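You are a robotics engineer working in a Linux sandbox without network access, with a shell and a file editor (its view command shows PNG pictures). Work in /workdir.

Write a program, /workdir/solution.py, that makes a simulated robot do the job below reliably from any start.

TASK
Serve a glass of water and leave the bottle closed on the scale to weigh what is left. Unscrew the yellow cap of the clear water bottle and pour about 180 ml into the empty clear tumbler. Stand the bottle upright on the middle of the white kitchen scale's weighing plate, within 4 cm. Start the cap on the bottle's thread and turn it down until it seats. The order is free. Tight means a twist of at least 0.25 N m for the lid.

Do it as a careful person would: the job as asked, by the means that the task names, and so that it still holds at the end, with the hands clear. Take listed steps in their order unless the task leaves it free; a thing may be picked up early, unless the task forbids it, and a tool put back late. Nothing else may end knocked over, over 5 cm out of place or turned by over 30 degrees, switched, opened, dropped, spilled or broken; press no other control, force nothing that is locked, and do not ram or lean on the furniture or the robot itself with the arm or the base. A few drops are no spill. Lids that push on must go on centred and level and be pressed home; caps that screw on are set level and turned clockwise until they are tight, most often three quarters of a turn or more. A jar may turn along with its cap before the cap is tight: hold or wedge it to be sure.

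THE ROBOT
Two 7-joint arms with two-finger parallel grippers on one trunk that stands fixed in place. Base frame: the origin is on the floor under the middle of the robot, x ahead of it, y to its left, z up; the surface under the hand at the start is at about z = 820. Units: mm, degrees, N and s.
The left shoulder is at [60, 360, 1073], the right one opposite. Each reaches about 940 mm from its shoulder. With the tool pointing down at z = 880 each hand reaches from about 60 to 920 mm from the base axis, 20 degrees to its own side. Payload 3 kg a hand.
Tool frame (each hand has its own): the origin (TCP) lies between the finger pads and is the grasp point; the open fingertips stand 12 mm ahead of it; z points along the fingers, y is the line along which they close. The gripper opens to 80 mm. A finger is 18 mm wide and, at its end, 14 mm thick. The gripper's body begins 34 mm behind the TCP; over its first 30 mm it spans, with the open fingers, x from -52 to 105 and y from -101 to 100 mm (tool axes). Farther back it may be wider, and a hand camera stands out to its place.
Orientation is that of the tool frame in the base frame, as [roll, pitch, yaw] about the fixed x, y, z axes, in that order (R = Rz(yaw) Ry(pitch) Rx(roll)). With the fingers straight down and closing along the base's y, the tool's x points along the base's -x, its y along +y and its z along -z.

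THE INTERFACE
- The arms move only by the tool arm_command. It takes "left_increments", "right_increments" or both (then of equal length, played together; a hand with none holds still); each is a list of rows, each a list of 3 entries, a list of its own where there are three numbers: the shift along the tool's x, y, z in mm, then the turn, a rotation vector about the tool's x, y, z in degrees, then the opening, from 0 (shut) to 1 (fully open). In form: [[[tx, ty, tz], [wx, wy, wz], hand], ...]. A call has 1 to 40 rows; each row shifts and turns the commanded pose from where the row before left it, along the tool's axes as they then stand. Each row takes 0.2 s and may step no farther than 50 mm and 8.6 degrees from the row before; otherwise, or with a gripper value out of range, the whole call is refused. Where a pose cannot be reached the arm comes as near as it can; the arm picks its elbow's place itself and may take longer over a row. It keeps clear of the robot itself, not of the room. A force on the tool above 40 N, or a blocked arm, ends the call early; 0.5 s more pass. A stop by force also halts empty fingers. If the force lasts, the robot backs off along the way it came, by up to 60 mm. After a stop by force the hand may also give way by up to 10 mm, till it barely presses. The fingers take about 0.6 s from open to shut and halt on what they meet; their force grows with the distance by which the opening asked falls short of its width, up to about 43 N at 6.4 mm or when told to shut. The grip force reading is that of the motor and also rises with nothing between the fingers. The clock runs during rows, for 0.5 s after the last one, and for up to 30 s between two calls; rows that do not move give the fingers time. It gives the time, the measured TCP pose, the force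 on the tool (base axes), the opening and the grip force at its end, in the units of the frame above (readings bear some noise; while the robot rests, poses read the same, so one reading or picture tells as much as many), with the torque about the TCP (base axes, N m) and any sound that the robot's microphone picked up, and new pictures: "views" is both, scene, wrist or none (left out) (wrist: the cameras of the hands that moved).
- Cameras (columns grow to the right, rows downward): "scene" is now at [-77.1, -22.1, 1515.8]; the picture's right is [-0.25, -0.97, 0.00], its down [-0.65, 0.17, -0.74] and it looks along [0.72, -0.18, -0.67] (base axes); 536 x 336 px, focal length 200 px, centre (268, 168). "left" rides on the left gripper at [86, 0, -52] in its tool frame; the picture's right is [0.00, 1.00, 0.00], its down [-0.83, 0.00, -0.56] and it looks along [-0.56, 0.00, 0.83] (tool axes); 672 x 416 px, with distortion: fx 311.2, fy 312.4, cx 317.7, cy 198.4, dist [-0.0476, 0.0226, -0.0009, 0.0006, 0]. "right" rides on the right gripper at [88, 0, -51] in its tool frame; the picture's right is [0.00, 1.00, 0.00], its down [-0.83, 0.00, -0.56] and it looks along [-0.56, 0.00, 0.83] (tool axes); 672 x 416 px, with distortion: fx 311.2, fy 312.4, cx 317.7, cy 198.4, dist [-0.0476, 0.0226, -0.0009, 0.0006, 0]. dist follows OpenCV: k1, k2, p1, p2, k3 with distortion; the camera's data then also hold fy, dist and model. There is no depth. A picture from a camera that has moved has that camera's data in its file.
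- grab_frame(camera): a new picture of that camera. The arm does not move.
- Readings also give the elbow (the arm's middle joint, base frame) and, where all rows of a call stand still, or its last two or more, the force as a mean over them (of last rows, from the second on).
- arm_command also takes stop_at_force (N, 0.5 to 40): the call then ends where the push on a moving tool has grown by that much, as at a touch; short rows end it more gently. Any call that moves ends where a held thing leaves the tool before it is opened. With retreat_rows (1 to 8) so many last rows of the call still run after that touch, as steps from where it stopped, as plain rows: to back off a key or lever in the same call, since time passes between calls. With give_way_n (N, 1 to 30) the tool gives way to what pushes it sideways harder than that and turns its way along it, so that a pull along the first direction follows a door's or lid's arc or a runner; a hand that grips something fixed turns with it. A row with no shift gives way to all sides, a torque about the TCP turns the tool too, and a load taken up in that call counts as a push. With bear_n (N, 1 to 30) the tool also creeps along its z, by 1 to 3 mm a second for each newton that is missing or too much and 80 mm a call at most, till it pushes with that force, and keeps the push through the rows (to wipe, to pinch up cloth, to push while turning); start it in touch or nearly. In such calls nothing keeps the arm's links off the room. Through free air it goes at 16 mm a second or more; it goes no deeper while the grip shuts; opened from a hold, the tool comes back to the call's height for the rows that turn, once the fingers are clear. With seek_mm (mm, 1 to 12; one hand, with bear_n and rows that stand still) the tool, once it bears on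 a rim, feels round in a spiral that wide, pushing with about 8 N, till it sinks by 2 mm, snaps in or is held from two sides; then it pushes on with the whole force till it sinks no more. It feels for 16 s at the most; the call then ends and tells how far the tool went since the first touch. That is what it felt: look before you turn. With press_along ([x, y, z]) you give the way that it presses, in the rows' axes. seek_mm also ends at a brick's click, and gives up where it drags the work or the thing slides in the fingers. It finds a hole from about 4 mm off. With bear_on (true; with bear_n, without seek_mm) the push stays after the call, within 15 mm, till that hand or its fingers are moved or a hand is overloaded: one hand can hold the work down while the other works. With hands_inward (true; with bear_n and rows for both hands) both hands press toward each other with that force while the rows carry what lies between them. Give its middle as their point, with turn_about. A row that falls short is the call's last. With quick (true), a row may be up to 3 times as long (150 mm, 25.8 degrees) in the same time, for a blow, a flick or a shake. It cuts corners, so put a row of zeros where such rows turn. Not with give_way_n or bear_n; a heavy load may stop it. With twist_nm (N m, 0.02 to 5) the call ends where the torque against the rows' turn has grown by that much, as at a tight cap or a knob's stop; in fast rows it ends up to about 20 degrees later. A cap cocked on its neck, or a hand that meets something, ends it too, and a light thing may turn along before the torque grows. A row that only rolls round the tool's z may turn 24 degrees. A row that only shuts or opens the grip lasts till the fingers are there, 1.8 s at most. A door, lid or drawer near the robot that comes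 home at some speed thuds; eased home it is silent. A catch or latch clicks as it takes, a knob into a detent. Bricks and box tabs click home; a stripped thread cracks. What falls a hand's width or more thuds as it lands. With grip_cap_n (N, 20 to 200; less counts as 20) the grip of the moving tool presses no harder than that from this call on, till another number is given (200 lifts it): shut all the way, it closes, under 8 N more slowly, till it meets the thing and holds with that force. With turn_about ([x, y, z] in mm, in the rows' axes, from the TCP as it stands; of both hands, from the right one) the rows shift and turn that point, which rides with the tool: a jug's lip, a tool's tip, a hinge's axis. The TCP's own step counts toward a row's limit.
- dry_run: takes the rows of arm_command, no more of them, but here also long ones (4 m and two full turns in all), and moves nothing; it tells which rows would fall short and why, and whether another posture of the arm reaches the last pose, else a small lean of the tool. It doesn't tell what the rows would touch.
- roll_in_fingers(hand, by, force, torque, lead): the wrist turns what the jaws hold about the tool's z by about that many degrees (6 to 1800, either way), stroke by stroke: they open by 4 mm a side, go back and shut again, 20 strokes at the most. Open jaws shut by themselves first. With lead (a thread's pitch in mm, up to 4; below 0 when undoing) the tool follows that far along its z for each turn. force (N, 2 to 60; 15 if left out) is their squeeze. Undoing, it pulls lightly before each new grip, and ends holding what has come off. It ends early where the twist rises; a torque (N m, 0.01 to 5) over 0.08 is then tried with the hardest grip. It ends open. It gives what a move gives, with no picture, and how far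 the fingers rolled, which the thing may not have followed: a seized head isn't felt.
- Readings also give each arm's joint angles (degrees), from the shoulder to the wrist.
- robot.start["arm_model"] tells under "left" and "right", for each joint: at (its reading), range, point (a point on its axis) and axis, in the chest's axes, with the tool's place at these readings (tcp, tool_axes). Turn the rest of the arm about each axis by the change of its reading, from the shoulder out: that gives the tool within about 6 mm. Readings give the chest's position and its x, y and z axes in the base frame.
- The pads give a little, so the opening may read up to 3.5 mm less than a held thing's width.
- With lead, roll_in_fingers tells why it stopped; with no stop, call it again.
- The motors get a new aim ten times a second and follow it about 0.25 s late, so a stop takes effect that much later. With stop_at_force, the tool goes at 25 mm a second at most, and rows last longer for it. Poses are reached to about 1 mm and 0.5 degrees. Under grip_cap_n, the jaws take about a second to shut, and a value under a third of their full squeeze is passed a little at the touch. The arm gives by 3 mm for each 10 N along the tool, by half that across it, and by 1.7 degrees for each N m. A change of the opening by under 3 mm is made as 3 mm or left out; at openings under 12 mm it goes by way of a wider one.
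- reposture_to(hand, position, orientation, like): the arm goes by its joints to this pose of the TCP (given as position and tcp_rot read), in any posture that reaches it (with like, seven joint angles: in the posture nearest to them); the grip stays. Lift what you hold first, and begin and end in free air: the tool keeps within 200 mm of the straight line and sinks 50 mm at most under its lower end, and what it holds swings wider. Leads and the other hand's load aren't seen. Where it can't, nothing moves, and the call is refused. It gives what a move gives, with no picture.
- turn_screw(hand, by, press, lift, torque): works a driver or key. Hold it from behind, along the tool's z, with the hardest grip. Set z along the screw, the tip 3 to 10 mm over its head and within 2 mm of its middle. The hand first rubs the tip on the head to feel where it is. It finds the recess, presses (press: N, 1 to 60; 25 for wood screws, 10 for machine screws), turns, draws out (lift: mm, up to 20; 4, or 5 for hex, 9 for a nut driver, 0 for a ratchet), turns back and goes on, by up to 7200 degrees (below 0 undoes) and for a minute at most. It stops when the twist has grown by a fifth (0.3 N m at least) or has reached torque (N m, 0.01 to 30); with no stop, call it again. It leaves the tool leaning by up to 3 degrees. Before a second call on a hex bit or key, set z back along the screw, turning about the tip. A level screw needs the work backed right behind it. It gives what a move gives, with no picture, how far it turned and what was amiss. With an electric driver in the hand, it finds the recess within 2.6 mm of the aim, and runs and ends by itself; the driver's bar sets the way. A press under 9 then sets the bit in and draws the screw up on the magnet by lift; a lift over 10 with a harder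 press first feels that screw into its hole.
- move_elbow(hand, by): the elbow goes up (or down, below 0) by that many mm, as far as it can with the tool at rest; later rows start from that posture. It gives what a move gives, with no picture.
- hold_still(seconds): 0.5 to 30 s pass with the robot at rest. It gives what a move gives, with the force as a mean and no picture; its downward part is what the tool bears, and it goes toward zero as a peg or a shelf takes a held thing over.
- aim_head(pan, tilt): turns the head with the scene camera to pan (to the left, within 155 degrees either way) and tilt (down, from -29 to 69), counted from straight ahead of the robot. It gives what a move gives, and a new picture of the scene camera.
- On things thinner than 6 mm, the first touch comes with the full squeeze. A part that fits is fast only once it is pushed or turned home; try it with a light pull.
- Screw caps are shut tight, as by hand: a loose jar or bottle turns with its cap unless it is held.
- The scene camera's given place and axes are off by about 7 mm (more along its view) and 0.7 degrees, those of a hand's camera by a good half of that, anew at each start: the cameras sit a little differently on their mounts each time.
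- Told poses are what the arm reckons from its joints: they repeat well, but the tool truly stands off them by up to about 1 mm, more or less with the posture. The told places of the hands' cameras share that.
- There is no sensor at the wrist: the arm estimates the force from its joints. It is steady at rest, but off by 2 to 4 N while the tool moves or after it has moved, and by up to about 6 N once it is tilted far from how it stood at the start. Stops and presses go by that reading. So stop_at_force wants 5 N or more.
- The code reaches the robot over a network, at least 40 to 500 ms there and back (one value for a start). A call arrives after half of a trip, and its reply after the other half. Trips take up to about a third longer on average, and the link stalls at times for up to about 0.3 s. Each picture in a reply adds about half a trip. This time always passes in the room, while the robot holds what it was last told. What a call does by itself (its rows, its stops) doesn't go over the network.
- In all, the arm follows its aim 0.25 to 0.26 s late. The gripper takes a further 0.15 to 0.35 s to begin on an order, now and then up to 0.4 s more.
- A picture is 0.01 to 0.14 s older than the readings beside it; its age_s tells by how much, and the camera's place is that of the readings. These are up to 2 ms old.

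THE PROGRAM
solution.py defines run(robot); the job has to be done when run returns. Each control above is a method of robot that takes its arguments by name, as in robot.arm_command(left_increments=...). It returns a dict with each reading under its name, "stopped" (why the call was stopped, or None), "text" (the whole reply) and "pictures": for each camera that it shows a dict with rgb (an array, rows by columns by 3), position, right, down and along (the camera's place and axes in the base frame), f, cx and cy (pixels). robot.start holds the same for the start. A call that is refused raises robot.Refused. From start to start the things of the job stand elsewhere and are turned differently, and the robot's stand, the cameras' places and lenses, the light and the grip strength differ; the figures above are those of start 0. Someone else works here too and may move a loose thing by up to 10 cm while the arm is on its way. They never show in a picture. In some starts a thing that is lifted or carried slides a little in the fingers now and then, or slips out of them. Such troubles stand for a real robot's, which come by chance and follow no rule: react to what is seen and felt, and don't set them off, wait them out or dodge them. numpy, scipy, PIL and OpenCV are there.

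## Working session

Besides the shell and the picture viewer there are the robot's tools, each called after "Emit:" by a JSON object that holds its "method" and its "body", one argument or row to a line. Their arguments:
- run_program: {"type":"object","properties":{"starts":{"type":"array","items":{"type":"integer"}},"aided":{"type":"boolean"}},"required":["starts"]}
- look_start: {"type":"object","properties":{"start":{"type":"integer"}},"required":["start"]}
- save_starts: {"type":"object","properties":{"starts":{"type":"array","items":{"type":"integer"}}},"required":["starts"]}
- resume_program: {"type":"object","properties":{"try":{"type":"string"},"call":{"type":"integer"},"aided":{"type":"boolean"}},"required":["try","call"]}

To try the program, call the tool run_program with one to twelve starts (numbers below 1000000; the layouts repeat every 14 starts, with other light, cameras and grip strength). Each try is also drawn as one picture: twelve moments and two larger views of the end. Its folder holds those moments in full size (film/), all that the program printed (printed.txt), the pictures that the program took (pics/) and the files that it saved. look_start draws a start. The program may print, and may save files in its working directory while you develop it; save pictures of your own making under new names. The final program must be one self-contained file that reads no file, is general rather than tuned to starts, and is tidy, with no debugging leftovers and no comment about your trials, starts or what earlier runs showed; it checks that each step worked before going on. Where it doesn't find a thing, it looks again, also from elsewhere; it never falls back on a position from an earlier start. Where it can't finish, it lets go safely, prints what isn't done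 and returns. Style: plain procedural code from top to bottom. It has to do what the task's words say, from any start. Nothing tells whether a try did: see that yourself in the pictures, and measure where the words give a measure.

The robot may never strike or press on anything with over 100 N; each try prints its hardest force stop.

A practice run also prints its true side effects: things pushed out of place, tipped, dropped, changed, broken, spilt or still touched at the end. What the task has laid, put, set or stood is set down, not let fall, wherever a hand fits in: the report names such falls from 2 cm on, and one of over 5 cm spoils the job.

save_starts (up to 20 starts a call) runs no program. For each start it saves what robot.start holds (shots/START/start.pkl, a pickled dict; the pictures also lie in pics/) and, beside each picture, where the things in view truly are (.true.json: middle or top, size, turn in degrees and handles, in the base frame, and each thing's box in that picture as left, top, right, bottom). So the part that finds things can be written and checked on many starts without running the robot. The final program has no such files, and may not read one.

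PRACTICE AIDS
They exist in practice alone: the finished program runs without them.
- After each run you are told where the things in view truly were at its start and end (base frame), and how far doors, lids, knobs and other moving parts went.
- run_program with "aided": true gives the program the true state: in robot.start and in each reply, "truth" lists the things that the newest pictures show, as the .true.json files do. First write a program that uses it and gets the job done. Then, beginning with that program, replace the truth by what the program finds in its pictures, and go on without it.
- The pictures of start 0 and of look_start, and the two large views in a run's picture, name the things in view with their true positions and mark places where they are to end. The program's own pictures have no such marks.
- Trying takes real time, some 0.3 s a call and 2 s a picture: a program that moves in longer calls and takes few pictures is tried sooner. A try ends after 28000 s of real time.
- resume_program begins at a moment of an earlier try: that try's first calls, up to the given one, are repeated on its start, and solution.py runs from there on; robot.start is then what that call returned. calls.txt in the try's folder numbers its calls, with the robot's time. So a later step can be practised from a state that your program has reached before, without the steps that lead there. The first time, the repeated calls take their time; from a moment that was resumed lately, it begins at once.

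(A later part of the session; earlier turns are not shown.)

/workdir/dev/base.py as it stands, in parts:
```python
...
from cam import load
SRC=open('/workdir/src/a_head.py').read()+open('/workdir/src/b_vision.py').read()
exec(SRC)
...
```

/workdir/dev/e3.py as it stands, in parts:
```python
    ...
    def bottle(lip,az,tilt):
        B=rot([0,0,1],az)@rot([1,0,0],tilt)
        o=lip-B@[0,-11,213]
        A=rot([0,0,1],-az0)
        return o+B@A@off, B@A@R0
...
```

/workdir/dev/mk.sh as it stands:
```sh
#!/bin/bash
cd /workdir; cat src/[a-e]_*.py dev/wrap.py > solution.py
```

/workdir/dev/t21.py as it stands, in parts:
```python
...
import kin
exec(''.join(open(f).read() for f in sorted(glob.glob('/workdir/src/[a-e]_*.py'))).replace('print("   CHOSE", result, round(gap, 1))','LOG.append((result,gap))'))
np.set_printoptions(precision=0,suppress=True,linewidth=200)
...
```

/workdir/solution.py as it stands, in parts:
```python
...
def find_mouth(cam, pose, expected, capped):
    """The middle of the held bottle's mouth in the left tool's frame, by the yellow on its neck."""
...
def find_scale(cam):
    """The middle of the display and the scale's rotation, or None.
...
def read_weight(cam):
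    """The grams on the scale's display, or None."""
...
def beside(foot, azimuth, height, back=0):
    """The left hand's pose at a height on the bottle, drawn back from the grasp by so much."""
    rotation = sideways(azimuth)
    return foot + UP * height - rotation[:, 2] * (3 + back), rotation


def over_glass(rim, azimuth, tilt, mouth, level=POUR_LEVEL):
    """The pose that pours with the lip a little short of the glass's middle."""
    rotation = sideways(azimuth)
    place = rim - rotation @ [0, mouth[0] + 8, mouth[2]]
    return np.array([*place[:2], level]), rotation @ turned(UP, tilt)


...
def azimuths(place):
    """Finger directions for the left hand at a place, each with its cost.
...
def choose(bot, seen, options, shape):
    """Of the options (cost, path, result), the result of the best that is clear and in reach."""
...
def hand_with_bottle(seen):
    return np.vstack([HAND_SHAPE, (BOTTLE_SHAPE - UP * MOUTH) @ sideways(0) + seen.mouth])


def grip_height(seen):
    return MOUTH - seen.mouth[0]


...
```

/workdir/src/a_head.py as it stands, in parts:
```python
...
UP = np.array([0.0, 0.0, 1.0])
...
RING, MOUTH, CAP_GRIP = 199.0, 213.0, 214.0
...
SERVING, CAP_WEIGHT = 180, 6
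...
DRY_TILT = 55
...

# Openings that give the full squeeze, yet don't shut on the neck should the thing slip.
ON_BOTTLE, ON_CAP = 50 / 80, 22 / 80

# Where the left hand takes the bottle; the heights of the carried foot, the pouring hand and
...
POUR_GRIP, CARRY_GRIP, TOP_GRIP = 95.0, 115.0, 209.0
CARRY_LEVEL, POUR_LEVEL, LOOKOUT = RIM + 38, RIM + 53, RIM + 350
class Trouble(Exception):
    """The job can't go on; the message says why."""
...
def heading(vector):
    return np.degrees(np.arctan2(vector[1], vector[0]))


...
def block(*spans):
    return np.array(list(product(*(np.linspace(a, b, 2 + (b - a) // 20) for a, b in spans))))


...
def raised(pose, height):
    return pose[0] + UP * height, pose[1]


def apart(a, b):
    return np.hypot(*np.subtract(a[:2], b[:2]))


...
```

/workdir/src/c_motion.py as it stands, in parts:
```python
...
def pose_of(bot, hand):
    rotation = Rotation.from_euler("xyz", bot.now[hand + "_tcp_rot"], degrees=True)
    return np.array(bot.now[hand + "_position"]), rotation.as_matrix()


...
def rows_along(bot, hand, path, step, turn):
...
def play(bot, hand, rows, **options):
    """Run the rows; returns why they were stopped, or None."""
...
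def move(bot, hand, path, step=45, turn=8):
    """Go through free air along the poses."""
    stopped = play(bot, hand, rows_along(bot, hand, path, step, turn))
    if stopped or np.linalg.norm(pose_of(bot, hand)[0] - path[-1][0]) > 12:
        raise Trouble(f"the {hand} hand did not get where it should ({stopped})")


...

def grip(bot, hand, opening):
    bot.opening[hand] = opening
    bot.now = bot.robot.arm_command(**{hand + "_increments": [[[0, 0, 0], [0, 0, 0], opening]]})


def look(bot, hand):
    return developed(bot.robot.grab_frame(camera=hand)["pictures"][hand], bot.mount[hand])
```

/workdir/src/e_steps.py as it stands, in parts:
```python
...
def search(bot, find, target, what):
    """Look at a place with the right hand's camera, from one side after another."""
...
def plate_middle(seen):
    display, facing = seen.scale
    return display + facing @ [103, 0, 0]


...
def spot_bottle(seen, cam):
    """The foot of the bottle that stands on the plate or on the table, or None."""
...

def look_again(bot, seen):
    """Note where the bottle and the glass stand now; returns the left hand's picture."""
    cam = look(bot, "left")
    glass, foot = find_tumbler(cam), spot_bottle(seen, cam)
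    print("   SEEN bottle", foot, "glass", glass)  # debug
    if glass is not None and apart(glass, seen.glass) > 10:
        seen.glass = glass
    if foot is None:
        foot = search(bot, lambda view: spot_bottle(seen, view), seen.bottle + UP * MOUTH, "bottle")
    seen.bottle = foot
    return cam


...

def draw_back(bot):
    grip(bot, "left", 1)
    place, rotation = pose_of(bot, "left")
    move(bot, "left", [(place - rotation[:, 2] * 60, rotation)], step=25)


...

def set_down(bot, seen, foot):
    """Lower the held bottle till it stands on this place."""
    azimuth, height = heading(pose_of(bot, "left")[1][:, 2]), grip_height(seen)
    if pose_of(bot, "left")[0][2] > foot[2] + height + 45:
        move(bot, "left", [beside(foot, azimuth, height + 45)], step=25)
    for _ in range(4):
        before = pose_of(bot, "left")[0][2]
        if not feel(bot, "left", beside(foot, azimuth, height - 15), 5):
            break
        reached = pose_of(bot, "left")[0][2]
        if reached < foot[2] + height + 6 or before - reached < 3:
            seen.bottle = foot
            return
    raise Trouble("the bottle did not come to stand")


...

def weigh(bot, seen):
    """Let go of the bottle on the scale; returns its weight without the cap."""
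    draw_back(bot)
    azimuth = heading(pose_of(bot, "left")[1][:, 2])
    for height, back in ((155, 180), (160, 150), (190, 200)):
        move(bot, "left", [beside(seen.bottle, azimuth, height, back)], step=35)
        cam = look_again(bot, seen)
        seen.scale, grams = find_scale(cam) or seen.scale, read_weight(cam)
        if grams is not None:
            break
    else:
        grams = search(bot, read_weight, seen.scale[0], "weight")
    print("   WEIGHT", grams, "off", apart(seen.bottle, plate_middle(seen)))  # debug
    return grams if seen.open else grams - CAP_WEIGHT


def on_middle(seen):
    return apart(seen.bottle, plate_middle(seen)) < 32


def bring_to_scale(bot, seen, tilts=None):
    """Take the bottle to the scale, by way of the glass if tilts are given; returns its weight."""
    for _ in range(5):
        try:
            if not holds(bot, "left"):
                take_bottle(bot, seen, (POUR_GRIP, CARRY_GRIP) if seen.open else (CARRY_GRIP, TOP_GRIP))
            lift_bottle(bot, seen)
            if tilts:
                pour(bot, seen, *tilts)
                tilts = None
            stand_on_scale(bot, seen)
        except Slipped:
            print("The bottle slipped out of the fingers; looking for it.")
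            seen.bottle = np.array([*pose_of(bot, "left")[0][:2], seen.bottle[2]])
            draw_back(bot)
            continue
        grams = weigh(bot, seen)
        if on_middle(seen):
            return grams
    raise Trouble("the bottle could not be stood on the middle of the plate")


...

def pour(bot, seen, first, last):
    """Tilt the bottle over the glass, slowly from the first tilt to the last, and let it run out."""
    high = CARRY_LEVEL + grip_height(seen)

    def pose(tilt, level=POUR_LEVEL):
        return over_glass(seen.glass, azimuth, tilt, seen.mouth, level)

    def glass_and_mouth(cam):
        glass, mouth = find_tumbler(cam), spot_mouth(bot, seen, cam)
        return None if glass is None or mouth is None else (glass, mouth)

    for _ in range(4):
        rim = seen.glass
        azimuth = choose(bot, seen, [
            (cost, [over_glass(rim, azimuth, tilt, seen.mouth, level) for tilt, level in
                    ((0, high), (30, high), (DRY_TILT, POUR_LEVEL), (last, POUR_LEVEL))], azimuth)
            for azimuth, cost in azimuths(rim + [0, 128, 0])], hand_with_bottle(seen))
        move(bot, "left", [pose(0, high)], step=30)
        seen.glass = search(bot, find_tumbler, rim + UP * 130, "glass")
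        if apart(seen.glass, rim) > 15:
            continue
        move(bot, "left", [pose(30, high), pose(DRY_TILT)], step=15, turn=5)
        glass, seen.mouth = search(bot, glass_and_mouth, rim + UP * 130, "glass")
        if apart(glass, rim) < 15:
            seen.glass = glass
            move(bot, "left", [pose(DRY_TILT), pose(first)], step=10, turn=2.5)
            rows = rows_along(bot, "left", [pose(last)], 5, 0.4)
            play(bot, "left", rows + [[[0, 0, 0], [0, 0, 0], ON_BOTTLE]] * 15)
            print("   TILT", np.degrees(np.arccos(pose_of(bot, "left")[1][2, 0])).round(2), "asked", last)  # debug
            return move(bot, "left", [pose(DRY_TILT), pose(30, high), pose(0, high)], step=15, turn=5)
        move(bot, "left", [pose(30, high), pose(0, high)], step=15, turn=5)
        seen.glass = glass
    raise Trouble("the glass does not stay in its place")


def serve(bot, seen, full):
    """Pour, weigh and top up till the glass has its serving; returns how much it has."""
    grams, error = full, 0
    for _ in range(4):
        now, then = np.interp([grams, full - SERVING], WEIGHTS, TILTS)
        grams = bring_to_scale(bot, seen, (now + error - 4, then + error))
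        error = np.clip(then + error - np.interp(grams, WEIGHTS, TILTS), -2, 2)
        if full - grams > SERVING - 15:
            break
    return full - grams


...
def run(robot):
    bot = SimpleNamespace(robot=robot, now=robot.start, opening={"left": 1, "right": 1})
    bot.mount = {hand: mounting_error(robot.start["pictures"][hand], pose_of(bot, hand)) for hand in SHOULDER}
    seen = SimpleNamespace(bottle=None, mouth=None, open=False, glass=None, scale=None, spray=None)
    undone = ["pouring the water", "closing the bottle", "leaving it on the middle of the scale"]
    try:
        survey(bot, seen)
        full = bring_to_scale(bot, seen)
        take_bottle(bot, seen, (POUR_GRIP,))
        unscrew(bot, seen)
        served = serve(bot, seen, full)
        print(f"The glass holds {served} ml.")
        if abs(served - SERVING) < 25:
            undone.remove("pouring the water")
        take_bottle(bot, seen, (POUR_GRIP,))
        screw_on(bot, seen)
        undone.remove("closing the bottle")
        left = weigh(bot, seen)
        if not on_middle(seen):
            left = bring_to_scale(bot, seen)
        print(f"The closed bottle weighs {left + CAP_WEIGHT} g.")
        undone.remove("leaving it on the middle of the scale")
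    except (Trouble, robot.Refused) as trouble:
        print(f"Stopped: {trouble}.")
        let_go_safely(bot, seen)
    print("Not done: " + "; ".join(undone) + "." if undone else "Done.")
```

```bash
cd /workdir; grep -E "^REL" runs/016_start100/printed.txt
```

```text
REL 200 7 [-0.6 -1.4] w59.3 f45 yaw94 -> [-0.2 -2.2] w80.0 f0 yaw93 
REL 200 7 [-0.2  9. ] w58.1 f39 yaw93 -> [-0.2  9. ] w80.0 f0 yaw93 
REL 200 7 [0.4 8. ] w58.1 f39 yaw93 -> [0.4 8. ] w80.0 f0 yaw93 
REL 200 7 [-0.2  6.4] w58.1 f39 yaw93 -> [-0.2  6.5] w80.0 f0 yaw93 
REL 200 7 [-0.4  8.1] w58.3 f40 yaw93 -> [-0.4  7.4] w80.0 f0 yaw93 
REL 200 7 [-0.1  7.1] w58.1 f39 yaw93 -> [0.2 7.2] w80.0 f0 yaw93 
REL 200 7 [-0.1  8.1] w58.5 f40 yaw93 -> [-0.1  8.1] w79.4 f0 yaw93 
REL 200 7 [0.3 7.9] w58.9 f45 yaw94 -> [0.3 7.9] w80.0 f0 yaw94 
REL 200 7 [-0.2  8. ] w58.0 f48 yaw94 -> [-0.7  9.3] w80.0 f0 yaw94 
REL 200 7 [-0.2  7.5] w59.1 f44 yaw94 -> [-0.   7.6] w80.0 f0 yaw95 
REL 200 7 [-0.  7.] w58.1 f40 yaw95 -> [0.2 7. ] w80.0 f0 yaw95 
REL 200 7 [0.3 7.2] w58.5 f41 yaw96 -> [0.4 7.5] w79.6 f0 yaw96 
REL 200 7 [-0.4  6.4] w58.3 f42 yaw96 -> [7.9 1.1] w80.0 f0 yaw107 STUCK
REL 200 7 [-0.2  6.7] w59.3 f45 yaw107 -> [-1.3  6.6] w80.0 f0 yaw107 
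REL 200 7 [-0.6  7.8] w59.3 f45 yaw107 -> [0.3 7.9] w80.0 f0 yaw107 
REL 200 7 [-0.2  6.7] w59.3 f44 yaw107 -> [-0.2  6.7] w80.0 f0 yaw107 
REL 200 7 [-0.7  7.9] w59.5 f46 yaw107 -> [0.7 7.1] w80.0 f0 yaw107 
REL 200 7 [-0.5  7.1] w59.3 f44 yaw106 -> [-0.5  7.1] w80.0 f0 yaw106 
REL 200 7 [0.1 7.2] w59.1 f44 yaw106 -> [0.2 7.2] w80.0 f0 yaw106 
REL 200 7 [0.1 6.4] w59.7 f46 yaw106 -> [0.1 6.4] w79.6 f0 yaw106 
REL 200 7 [0.2 6.6] w59.3 f47 yaw106 -> [-0.4  7.7] w80.0 f0 yaw106 
REL 200 7 [0.2 6.3] w59.7 f46 yaw106 -> [-0.8  6. ] w79.6 f0 yaw106 
REL SUM 200 7 1
REL 30 2 [0.2 3.8] w60.4 f26 yaw106 -> [0.4 2.8] w80.0 f0 yaw106 
REL 30 2 [-0.1  3.4] w60.8 f26 yaw106 -> [-0.1  3.4] w79.6 f0 yaw106 
REL 30 2 [0.2 2.4] w60.6 f26 yaw106 -> [0.3 2.3] w79.6 f0 yaw106 
REL 30 2 [-0.6  2. ] w60.0 f26 yaw105 -> [-0.6  2. ] w80.0 f0 yaw105 
REL 30 2 [0.2 3.9] w60.4 f26 yaw105 -> [0.2 3.9] w79.4 f0 yaw105 
REL 30 2 [-0.3  0.6] w61.0 f28 yaw105 -> [-0.2  0.7] w80.0 f0 yaw105 
REL 30 2 [-0.6  4.6] w60.2 f26 yaw105 -> [-0.6  4.6] w80.0 f0 yaw105 
REL 30 2 [-0.3  2.2] w61.0 f27 yaw105 -> [-0.4  2.5] w80.0 f0 yaw105 
REL 30 2 [-0.   0.9] w60.8 f26 yaw105 -> [-0.   0.9] w79.8 f0 yaw105 
REL 30 2 [-0.2  2.4] w60.8 f26 yaw105 -> [-0.2  2.4] w79.8 f0 yaw105 
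REL 30 2 [-0.3  4.2] w61.0 f27 yaw105 -> [-0.3  4.2] w79.8 f0 yaw105 
REL 30 2 [-0.4  3.4] w60.8 f26 yaw105 -> [-0.4  3.4] w79.8 f0 yaw105 
REL 30 2 [-0.1  0.5] w60.2 f26 yaw105 -> [0.2 0.6] w80.0 f0 yaw105 
REL 30 2 [0.3 0.8] w60.8 f27 yaw105 -> [0.3 0.8] w79.8 f0 yaw105 
REL 30 2 [-0.2  3.8] w60.8 f26 yaw105 -> [-0.5  3.8] w79.8 f0 yaw105 
REL 30 2 [-0.   2.9] w60.4 f26 yaw105 -> [-0.   2.8] w80.0 f0 yaw105 
REL 30 2 [-0.4  0.5] w60.6 f28 yaw105 -> [-0.4  0.5] w79.6 f0 yaw105 
REL 30 2 [-0.2  3.1] w60.8 f26 yaw105 -> [-0.2  3. ] w79.6 f0 yaw105 
REL 30 2 [0.2 1.6] w60.2 f27 yaw104 -> [1.1 1.2] w80.0 f0 yaw104 
REL 30 2 [-0.1  4.2] w61.0 f27 yaw104 -> [-0.   4.2] w79.8 f0 yaw104 
REL 30 2 [-0.6  3.5] w61.0 f27 yaw104 -> [-0.5  3.6] w80.0 f0 yaw104 
REL 30 2 [0.  2.6] w60.4 f26 yaw104 -> [-0.1  2.9] w79.4 f0 yaw104 
REL SUM 30 2 0
REL 20 2 [-0.5  1. ] w60.8 f18 yaw103 -> [-0.6  1.1] w79.8 f0 yaw103 
REL 20 2 [-0.2  2.3] w60.4 f17 yaw103 -> [-0.2  2.3] w80.0 f0 yaw103 
REL 20 2 [-0.4  2.6] w61.6 f20 yaw103 -> [-0.4  2.6] w80.0 f0 yaw103 
REL 20 2 [-0.2  2.9] w61.6 f17 yaw103 -> [-0.1  2.9] w79.6 f0 yaw103 
REL 20 2 [0.2 2.4] w61.6 f16 yaw103 -> [0.2 2.4] w79.6 f0 yaw103 
REL 20 2 [0.2 1.6] w61.8 f17 yaw103 -> [0.1 1.8] w79.6 f0 yaw103 
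REL 20 2 [0. 4.] w61.6 f18 yaw103 -> [0. 4.] w80.0 f0 yaw103 
REL 20 2 [0.3 2.7] w61.4 f19 yaw102 -> [-0.7  2.6] w80.0 f0 yaw102 
REL 20 2 [0.2 0.6] w61.4 f18 yaw102 -> [0.1 0.5] w80.0 f0 yaw102 
REL 20 2 [0.2 4.3] w61.0 f17 yaw102 -> [0.2 4.3] w80.0 f0 yaw102 
REL 20 2 [-0.5  1.7] w61.4 f18 yaw101 -> [-0.5  1.7] w80.0 f0 yaw101 
REL 20 2 [-0.6  1.2] w59.7 f17 yaw101 -> [-0.6  1.2] w79.6 f0 yaw101 
REL 20 2 [-0.2  1.9] w60.6 f17 yaw100 -> [-0.2  1.9] w79.6 f0 yaw100 
REL 20 2 [0.2 1.8] w61.0 f18 yaw100 -> [0.3 1.7] w80.0 f0 yaw100 
REL 20 2 [-0.5  2.3] w59.7 f17 yaw101 -> [-0.6  2.3] w79.6 f0 yaw101 
REL 20 2 [0.1 1.6] w61.0 f19 yaw100 -> [0.1 1.6] w80.0 f0 yaw100 
REL 20 2 [-0. -0.] w61.6 f19 yaw100 -> [0. 0.] w79.4 f0 yaw101 
REL 20 2 [-0.4  3.5] w59.9 f16 yaw100 -> [-0.3  3.4] w80.0 f0 yaw100 
REL 20 2 [0.1 2.8] w60.4 f17 yaw99 -> [0.1 2.8] w80.0 f0 yaw99 
REL 20 2 [0.1 3.9] w61.6 f18 yaw99 -> [0.  3.8] w80.0 f0 yaw99 
REL 20 2 [-0.6  1. ] w61.0 f17 yaw99 -> [0.4 1.2] w80.0 f0 yaw99 
REL 20 2 [0.3 1.8] w60.6 f17 yaw99 -> [-0.7  1.6] w79.6 f0 yaw99 
REL SUM 20 2 0
REL 200 2 [0.1 2. ] w58.5 f43 yaw98 -> [0.2 1.9] w79.6 f0 yaw98 
REL 200 2 [-0.2 -0.1] w58.5 f43 yaw97 -> [-0.2 -0.2] w79.4 f0 yaw97 
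REL 200 2 [-0.4  1.9] w59.1 f46 yaw97 -> [-0.4  1.9] w80.0 f0 yaw97 
REL 200 2 [0.2 4.4] w58.3 f40 yaw96 -> [0.2 4.4] w80.0 f0 yaw96 
REL 200 2 [-0.8  2.1] w58.1 f39 yaw95 -> [-0.1  1.9] w80.0 f0 yaw95 
REL 200 2 [-0.4  2.1] w58.3 f40 yaw96 -> [-0.5  2.2] w80.0 f0 yaw96 
REL 200 2 [-0.6  3.4] w58.7 f42 yaw96 -> [-0.5  3.5] w79.8 f0 yaw96 
REL 200 2 [-0.3  1.9] w59.3 f45 yaw96 -> [-0.2  1.8] w80.0 f0 yaw96 
REL 200 2 [0.3 0.8] w59.3 f44 yaw95 -> [0.4 0.9] w80.0 f0 yaw95 
REL 200 2 [0.1 3.2] w59.1 f44 yaw95 -> [0.1 3.2] w80.0 f0 yaw95 
REL 200 2 [-0.4  1.3] w58.9 f43 yaw95 -> [6.3 5.9] w80.0 f0 yaw84 STUCK
REL 200 2 [0.1 1.9] w59.5 f46 yaw84 -> [0.1 1.9] w80.0 f0 yaw84 
REL 200 2 [-0.2  4.2] w58.3 f40 yaw84 -> [-0.2  4.2] w80.0 f0 yaw84 
REL 200 2 [-0.1  3.2] w58.3 f40 yaw85 -> [-0.1  3.3] w80.0 f0 yaw85 
REL 200 2 [0.1 2.7] w58.7 f42 yaw85 -> [0.2 2.9] w79.8 f0 yaw85 
REL 200 2 [0.3 1.7] w59.5 f46 yaw85 -> [-0.7  1.6] w80.0 f0 yaw85 
REL 200 2 [-0.4  3. ] w59.9 f48 yaw85 -> [-0.4  3. ] w80.0 f0 yaw86 
REL 200 2 [0.  2.4] w59.1 f43 yaw86 -> [-8.5 -2.5] w80.0 f0 yaw77 STUCK
REL 200 2 [-0.1  0.7] w59.1 f44 yaw80 -> [-1.7  1. ] w80.0 f0 yaw80 
REL 200 2 [0.  1.2] w59.5 f46 yaw80 -> [0.2 1.2] w79.4 f0 yaw80 
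REL 200 2 [0.  2.3] w58.9 f45 yaw80 -> [0.  2.3] w80.0 f0 yaw80 
REL 200 2 [-0.2  2.8] w59.1 f44 yaw80 -> [-0.2  2.8] w80.0 f0 yaw80 
REL SUM 200 2 2
REL 30 7 [-0.4  8. ] w60.6 f26 yaw80 -> [-0.4  8. ] w79.6 f0 yaw80 
REL 30 7 [-0.1  7. ] w60.6 f27 yaw80 -> [-0.1  7. ] w79.6 f0 yaw80 
REL 30 7 [-0.2  7.7] w60.6 f26 yaw80 -> [-0.4  7.7] w79.4 f0 yaw80 
REL 30 7 [-0.2  9.3] w59.7 f26 yaw81 -> [0.8 9.6] w79.6 f0 yaw81 
REL 30 7 [-0.3  8.2] w60.8 f26 yaw81 -> [0.1 7.7] w79.8 f0 yaw81 
REL 30 7 [0.3 8.8] w60.8 f26 yaw81 -> [0.3 8.8] w79.6 f0 yaw81 
REL 30 7 [0.1 7.7] w60.8 f27 yaw81 -> [0.  7.7] w79.8 f0 yaw81 
REL 30 7 [-0.2  7.7] w59.7 f26 yaw81 -> [-0.2  7.7] w79.6 f0 yaw81 
REL 30 7 [-0.6  7.7] w60.8 f26 yaw81 -> [-0.5  7.8] w79.8 f0 yaw81 
REL 30 7 [-0.6  8. ] w60.8 f26 yaw81 -> [-0.5  8.2] w79.8 f0 yaw81 
REL 30 7 [-0.7  6.7] w60.4 f26 yaw81 -> [-0.5  5.7] w80.0 f0 yaw81 
REL 30 7 [0.2 7.6] w60.6 f29 yaw81 -> [-1.1  7.4] w79.6 f0 yaw81 
REL 30 7 [0.2 6.9] w60.6 f26 yaw81 -> [0.2 6.9] w79.4 f0 yaw81 
REL 30 7 [0.  6.5] w59.9 f26 yaw81 -> [-0.1  6.4] w80.0 f0 yaw81 
REL 30 7 [-0.3  7. ] w61.0 f27 yaw81 -> [-2.2  6.6] w80.0 f0 yaw82 
REL 30 7 [0.  6.4] w60.6 f26 yaw81 -> [1.1 6.5] w79.6 f0 yaw81 
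REL 30 7 [-0.   8.3] w59.7 f26 yaw82 -> [0.1 8.2] w79.6 f0 yaw82 
REL 30 7 [-0.1  6.7] w60.0 f26 yaw82 -> [-0.1  6.7] w80.0 f0 yaw82 
REL 30 7 [-0.   8.5] w60.4 f27 yaw82 -> [0.4 8.6] w80.0 f0 yaw82 
REL 30 7 [-0.5  5.4] w59.5 f24 yaw82 -> [-0.3  5.1] w80.0 f0 yaw83 
REL 30 7 [0. 8.] w60.0 f26 yaw83 -> [0. 8.] w80.0 f0 yaw83 
REL 30 7 [0.  7.7] w60.2 f26 yaw83 -> [-0.9  7.4] w80.0 f0 yaw83 
REL SUM 30 7 0
```

```bash
cd /workdir; grep -v -E "TEXT every row|dry_run" runs/013_start22/printed.txt | cut -c1-220 | head -75
```

```text
      TRUE water bottle [789.0, 122.0, 926.0] 20.0 0
      TRUE tumbler [648.0, -13.0, 866.0] -97.0 0
      TRUE kitchen scale pan [747.0, -180.0, 838.0] -90.0 None
      TRUE lid [789.0, 122.0, 1030.0] 20.0 0
  1 arm R 6  t2.1 w1 p[588.6 -61.6 1247.7] e[179.8 12.1 -134.8] F[0.3 0.4 -1.0] M[0.04 0.1 0.1] g[80.1 80.1] q7 -17.5
  2 reposture_to L   t5.5 w3 p[560.2 209.7 1180.1] e[179.9 -75.1 20.1] F[-0.7 2.5 1.5] M[-0.4 0.35 -0.35] g[80.1 80.1] q7 -61.6
      TRUE sponge [679.0, 320.0, 836.0] None None
  3 grab_frame L  
  4 grab_frame R  
   SEEN [787.7 126.9 820. ] [646. -16. 911.] [ 742.5 -180.7  838. ] [ 842.  442. 1025.]
   CHOSE (np.float64(10.238731833440596), 209.0) 65.4
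  6 arm L 5  t10.0 w9 p[715.6 113.9 1074.5] e[154.8 -89.8 35.9] F[-0.9 1.2 0.5] M[-0.46 0.34 -0.18] g[80.1 80.1] q7 -33.7
      TRUE spray bottle [849.0, 440.0, 955.0] -120.0 0
  7 grab_frame L  
   SEEN bottle [787.1 125.  820. ] glass None
  8 arm L 2  t11.8 w11 p[714.4 112.4 1029.9] e[155.3 -89.9 34.7] F[0.2 2.7 1.0] M[-0.55 0.48 -0.27] g[80.1 80.1] q7 -29.4
  9 grab_frame L  
   SEEN bottle [786.2 125.1 820. ] glass None
 10 arm L 1  t13.5 w12 p[724.9 114.0 1028.6] e[-30.5 -89.9 -139.5] F[-1.6 3.2 0.6] M[-0.43 0.33 -0.39] g[80.1 80.1] q7 -29.5
 11 arm L 3  t15.0 w13 p[783.2 125.2 1028.9] e[-42.4 -89.9 -127.3] F[-1.7 2.4 0.6] M[-0.34 0.42 -0.21] g[80.1 80.1] q7 -30.8
 12 arm L 1  t16.6 w15 p[783.0 124.8 1029.0] e[-44.2 -89.9 -125.6] F[-1.4 2.1 1.0] M[-0.33 0.39 -0.2] g[30.6 80.1] q7 -30.8
      TRUE water bottle [789.0, 124.0, 927.0] 20.0 1
      TRUE lid [788.0, 126.0, 1030.0] 20.0 1
 13 arm L 2  t17.8 w16 p[783.2 125.0 1039.9] e[116.6 -90.0 73.6] F[-1.5 2.0 -5.3] M[-0.32 0.38 -0.36] g[30.6 80.1] q7 -31.7
      TRUE water bottle [789.0, 124.0, 938.0] 19.0 1
      TRUE lid [789.0, 126.0, 1042.0] 19.0 1
 14 arm L 5  t19.6 w19 p[783.5 124.1 1158.5] e[-94.4 -90.0 -75.4] F[0.1 2.5 -3.8] M[-0.47 0.35 -0.23] g[30.6 80.1] q7 -43.1
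      TRUE water bottle [788.0, 123.0, 1057.0] 19.0 1
      TRUE lid [788.0, 125.0, 1160.0] 19.0 1
      TRUE water bottle [788.0, 123.0, 1056.0] 19.0 1
 16 arm R 7  t23.0 w26 p[581.6 -361.8 1215.6] e[-179.7 3.4 -107.9] F[0.2 0.7 -0.1] M[-0.02 0.11 -0.03] g[30.6 80.1] q7 -73.1
   CHOSE (array([ 742.5, -180.7,  838. ]), np.float64(-10.385738863965123)) 60.1
 18 arm L 9  t26.2 w31 p[739.8 -180.5 1157.5] e[-47.8 -89.8 -142.4] F[-0.3 3.4 -3.9] M[-0.31 0.37 -0.37] g[30.6 80.1] q7 -56.6
      TRUE water bottle [744.0, -184.0, 1055.0] -2.0 2
      TRUE lid [745.0, -181.0, 1159.0] -2.0 2
 20 grab_frame R  
      TRUE water bottle [744.0, -185.0, 1055.0] -2.0 2
      TRUE lid [744.0, -181.0, 1159.0] -2.0 2
   SEEN scale (array([ 645., -184.,  838.]), array([[ 1.,  0.,  0.],
       [-0.,  1.,  0.],
       [ 0.,  0.,  1.]]))
 21 arm L 3  t28.8 w38 p[738.6 -179.3 1092.4] e[-34.0 -89.9 -156.3] F[-0.2 1.3 -4.0] M[-0.36 0.54 -0.11] g[30.6 80.1] q7 -48.8
      TRUE water bottle [743.0, -183.0, 990.0] -2.0 2
      TRUE lid [744.0, -180.0, 1094.0] -2.0 2
 22 arm L 21 {'stop_at_force': 5} t33.2 w44 p[739.4 -179.3 1047.3] e[-90.6 -90.0 -99.6] F[-1.1 1.4 -1.2] M[-0.46 0.67 -0.08] g[30.6 80.1] q7 -44.8
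      STOP stopped in row 18 (left hand): the force on the tool changed by as much as was asked; the commanded pose now lies on the row's line, as far along as t
      TRUE water bottle [744.0, -183.0, 945.0] -3.0 1
      TRUE lid [744.0, -180.0, 1048.0] -3.0 1
 23 arm L 1  t35.1 w46 p[739.4 -179.5 1047.4] e[-109.0 -90.0 -81.2] F[-1.1 1.3 1.6] M[-0.5 0.6 0.0] g[80.1 80.1] q7 -44.9
      TRUE water bottle [748.0, -168.0, 944.0] 0.0 0
      TRUE lid [748.0, -168.0, 1048.0] 0.0 0
 24 arm L 3  t36.5 w47 p[680.5 -168.6 1047.0] e[78.2 -90.0 91.5] F[0.2 2.6 0.5] M[-0.35 0.54 -0.26] g[80.1 80.1] q7 -40.1
 25 arm L 4  t38.2 w48 p[562.5 -146.8 993.8] e[-50.6 -90.0 -139.7] F[0.1 2.1 0.5] M[-0.51 0.41 -0.27] g[80.1 80.1] q7 -31.6
 26 grab_frame L  
   SEEN bottle [ 742.1 -162.1  838. ] glass [646. -10. 911.]
   OCR [4 2 7] [[94.0, 50.0], [95.0, 65.0], [96.0, 70.0]]
   WEIGHT 427 off 13.720374094621768
   CHOSE (np.float64(25.56673126090213), 95.0) 32.5
 28 arm L 5  t41.6 w52 p[675.3 -194.0 1092.6] e[158.8 -89.8 46.8] F[-0.7 0.6 -1.4] M[-0.37 0.22 -0.26] g[80.1 80.1] q7 -68.5
 29 grab_frame L  
   SEEN bottle [ 746.3 -164.6  838. ] glass None
 30 arm L 2  t43.6 w54 p[680.5 -196.6 1007.2] e[-30.3 -89.8 -124.2] F[-0.9 1.2 -0.5] M[-0.47 0.29 -0.19] g[80.1 80.1] q7 -63.7
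 31 grab_frame L  
   SEEN bottle [ 744.5 -165.3  838. ] glass [646. -12. 911.]
 32 arm L 3  t45.7 w56 p[688.0 -192.2 932.9] e[-45.6 -90.0 -108.8] F[-0.1 1.5 1.0] M[-0.54 0.48 -0.15] g[80.1 80.1] q7 -61.3
 33 arm L 3  t47.3 w57 p[742.1 -166.4 933.7] e[43.0 -90.0 162.6] F[-1.0 2.9 0.7] M[-0.59 0.34 -0.21] g[80.1 80.1] q7 -67.8
 34 arm L 1  t48.7 w59 p[742.2 -166.5 933.7] e[-82.2 -89.9 -72.2] F[-0.6 2.1 1.2] M[-0.51 0.38 -0.23] g[59.4 80.1] q7 -67.8
      TRUE water bottle [746.0, -165.0, 945.0] 0.0 0
      TRUE lid [746.0, -164.0, 1048.0] 0.0 0
 35 arm R 7  t51.7 w63 p[743.9 -167.4 1098.2] e[-179.8 0.0 -95.0] F[0.7 3.0 -0.3] M[-0.27 0.06 0.05] g[59.4 80.1] q7 -68.9
 36 grab_frame R  
 37 arm R 9  t55.8 w70 p[744.9 -166.1 1097.2] e[179.9 0.1 85.0] F[-0.8 0.1 0.1] M[-0.01 0.03 0.11] g[59.4 80.1] q7 104.3
 38 grab_frame R  
   SEEN neck [ 746.4 -163.3  838. ] [ 745.7 -164.5  838. ]
 39 arm R 1  t57.5 w73 p[745.4 -163.7 1072.2] e[179.9 0.1 85.0] F[0.6 1.4 0.1] M[-0.05 0.15 0.07] g[59.4 80.1] q7 104.2
```

```bash
cd /workdir; python3 - <<'EOF'
import re
def sub(path, old, new):
    s = open(path).read()
    assert s.count(old) == 1, (path, old, s.count(old))
    open(path, 'w').write(s.replace(old, new))
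A, C, E = 'src/a_head.py', 'src/c_motion.py', 'src/e_steps.py'
sub(A, "2 + (b - a) // 20", "2 + int(b - a) // 20")
sub(A, '''# Openings that give the full squeeze, yet don't shut on the neck should the thing slip.
ON_BOTTLE, ON_CAP = 50 / 80, 22 / 80
''', '''# Openings that hold a thing, yet don't shut on the neck should it slip. The thin bottle is
# squeezed with moderate force: pads that sink into its wall cling to it.
ON_BOTTLE, ON_CAP, SQUEEZE = 50 / 80, 22 / 80, 30
''')
sub(C, '''def grip(bot, hand, opening):
    bot.opening[hand] = opening
    bot.now = bot.robot.arm_command(**{hand + "_increments": [[[0, 0, 0], [0, 0, 0], opening]]})
''', '''def grip(bot, hand, opening):
    bot.opening[hand] = opening
    bot.now = bot.robot.arm_command(
        **{hand + "_increments": [[[0, 0, 0], [0, 0, 0], opening]]}, grip_cap_n=SQUEEZE if hand == "left" else 200)
''')
sub(E, '''def look_again(bot, seen):''', '''def search_bottle(bot, seen):
    return search(bot, lambda cam: spot_bottle(seen, cam), seen.bottle + UP * MOUTH, "bottle")


def look_again(bot, seen):''')
sub(E, '''    if foot is None:
        foot = search(bot, lambda view: spot_bottle(seen, view), seen.bottle + UP * MOUTH, "bottle")
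    seen.bottle = foot
''', '''    seen.bottle = search_bottle(bot, seen) if foot is None else foot
''')
s = open(E).read()
a, b = s.index("def draw_back(bot):"), s.index("def set_down(")
s = s[:a] + '''def draw_back(bot, by=60):
    if bot.opening["left"] < 1:
        grip(bot, "left", 1)
    place, rotation = pose_of(bot, "left")
    move(bot, "left", [(place - rotation[:, 2] * by, rotation)], step=20)


def check_grip(bot, seen):
    """See how the lifted bottle sits in the fingers, and lift it by what it has slid."""
    pose = pose_of(bot, "left")
    seen.mouth = search(bot, lambda cam: find_mouth(cam, pose, seen.mouth, not seen.open),
                        pose[0] + pose[1] @ seen.mouth, "bottle's neck")
    sunk = CARRY_LEVEL + grip_height(seen) - pose[0][2]
    if sunk > 5:
        move(bot, "left", [raised(pose, sunk)], step=25)


def lift_bottle(bot, seen):
    """Lift the bottle higher than the glass."""
    start = pose_of(bot, "left")
    move(bot, "left", [raised(start, 12)], step=6)
    move(bot, "left", [raised(start, CARRY_LEVEL - seen.bottle[2])], step=25)
    if grip_height(seen) != TOP_GRIP:
        check_grip(bot, seen)


''' + s[b:]
a, b = s.index("def weigh(bot, seen):"), s.index("def bring_to_scale(")
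s = s[:a] + '''def leave_bottle(bot, seen):
    """Let go of the bottle and step back; tells whether it stands on the plate's middle."""
    held, opening = pose_of(bot, "left"), bot.opening["left"]
    for _ in range(4):
        draw_back(bot, 25)
        foot = search_bottle(bot, seen)
        if (foot - held[0]) @ held[1][:, 2] > -12:
            break
        grip(bot, "left", opening)
        move(bot, "left", [held], step=8)
    else:
        raise Trouble("the bottle clings to the fingers")
    draw_back(bot, 35)
    move(bot, "left", [beside(foot, heading(held[1][:, 2]), 155, 180)], step=35)
    seen.bottle, seen.scale = foot, find_scale(look(bot, "left")) or seen.scale
    print("   OFF", apart(seen.bottle, plate_middle(seen)))  # debug
    return apart(seen.bottle, plate_middle(seen)) < 30


def weigh(bot, seen):
    """What the scale shows, less the cap's weight."""
    azimuth = heading(pose_of(bot, "left")[1][:, 2])
    for height, back in ((160, 150), (190, 200), (155, 180)):
        grams = read_weight(look(bot, "left"))
        if grams is not None:
            break
        move(bot, "left", [beside(seen.bottle, azimuth, height, back)], step=35)
    else:
        grams = search(bot, read_weight, seen.scale[0], "weight")
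    print("   WEIGHT", grams)  # debug
    return grams if seen.open else grams - CAP_WEIGHT


''' + s[b:]
open(E, 'w').write(s)
sub(E, '''by way of the glass if tilts are given; returns its weight."""''', '''by way of the glass if tilts are given."""''')
sub(E, '''        grams = weigh(bot, seen)
        if on_middle(seen):
            return grams
''', '''        if leave_bottle(bot, seen):
            return
''')
s = open(E).read()
a, b = s.index("def pour(bot, seen"), s.index("def serve(")
s = s[:a] + '''def pour(bot, seen, first, last):
    """Tilt the bottle over the glass, slowly from the first tilt to the last, and let it run out."""

    def poses(azimuth, *tilts):
        high = CARRY_LEVEL + grip_height(seen)
        return [over_glass(seen.glass, azimuth, tilt, seen.mouth, high if tilt < DRY_TILT else POUR_LEVEL)
                for tilt in tilts]

    for _ in range(4):
        rim = seen.glass
        azimuth = choose(bot, seen, [(cost, poses(azimuth, 0, 30, DRY_TILT, last), azimuth)
                                     for azimuth, cost in azimuths(rim + [0, 128, 0])], hand_with_bottle(seen))
        move(bot, "left", poses(azimuth, 0), step=30)
        check_grip(bot, seen)
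        seen.glass = search(bot, find_tumbler, rim + UP * 130, "glass")
        if apart(seen.glass, rim) > 15:
            continue
        move(bot, "left", poses(azimuth, 0, 30, DRY_TILT), step=15, turn=5)
        glass = search(bot, find_tumbler, rim + UP * 130, "glass")
        in_place = apart(glass, seen.glass) < 10
        if in_place:
            move(bot, "left", poses(azimuth, first), step=10, turn=2.5)
            rows = rows_along(bot, "left", poses(azimuth, last), 5, 0.4)
            play(bot, "left", rows + [[[0, 0, 0], [0, 0, 0], ON_BOTTLE]] * 15)
            print("   TILT", np.degrees(np.arccos(pose_of(bot, "left")[1][2, 0])).round(2), "asked", last)  # debug
        move(bot, "left", poses(azimuth, DRY_TILT, 30, 0), step=15, turn=5)
        seen.glass = glass
        if in_place:
            return
    raise Trouble("the glass does not stay in its place")


''' + s[b:]
open(E, 'w').write(s)
sub(E, '''        grams = bring_to_scale(bot, seen, (now + error - 4, then + error))
''', '''        bring_to_scale(bot, seen, (now + error - 4, then + error))
        grams = weigh(bot, seen)
''')
sub(E, '''        full = bring_to_scale(bot, seen)
''', '''        bring_to_scale(bot, seen)
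        full = weigh(bot, seen)
''')
sub(E, '''        left = weigh(bot, seen)
        if not on_middle(seen):
            left = bring_to_scale(bot, seen)
        print(f"The closed bottle weighs {left + CAP_WEIGHT} g.")
        undone.remove("leaving it on the middle of the scale")
''', '''        if not leave_bottle(bot, seen):
            bring_to_scale(bot, seen)
        undone.remove("leaving it on the middle of the scale")
        print(f"The closed bottle weighs {weigh(bot, seen) + CAP_WEIGHT} g.")
''')
EOF
dev/mk.sh; python3 -m pyflakes solution.py 2>&1 | head; grep -n "look_again\|spot_mouth\|on_middle" src/*.py; nproc
```

```text
python3.13: No module named pyflakes
src/e_steps.py:53:def look_again(bot, seen):
src/e_steps.py:93:            look_again(bot, seen)
2
```

```bash
cd /workdir; cat > dev/ed.py <<'EOF'
A, B, C, D, E = ('/workdir/src/' + n for n in ('a_head.py', 'b_vision.py', 'c_motion.py', 'd_plan.py', 'e_steps.py'))
def sub(path, old, new):
    s = open(path).read()
    assert s.count(old) == 1, (path, old, s.count(old))
    open(path, 'w').write(s.replace(old, new))
def cut(path, first, after, new):
    s = open(path).read()
    a, b = s.index(first), s.index(after)
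    assert a < b
    open(path, 'w').write(s[:a] + new + s[b:])
EOF
cd dev; python3 - <<'EOF'
from ed import *
sub(E, '''stand now; returns the left hand's picture."""''', '''stand now."""''')
sub(E, '''if foot is None else foot
    return cam
''', '''if foot is None else foot
''')
sub(E, '''        rim = seen.glass
        azimuth = choose(bot, seen, [(cost, poses''', '''        rim, height = seen.glass, grip_height(seen)
        azimuth = choose(bot, seen, [(cost, poses''')
sub(E, '''        if apart(seen.glass, rim) > 15:
            continue
''', '''        if max(apart(seen.glass, rim), grip_height(seen) - height) > 15:
            continue
''')
EOF
cd ..; dev/mk.sh; python3 -c "
import ast;ast.parse(open('solution.py').read())"
```

```text
(no output)
```

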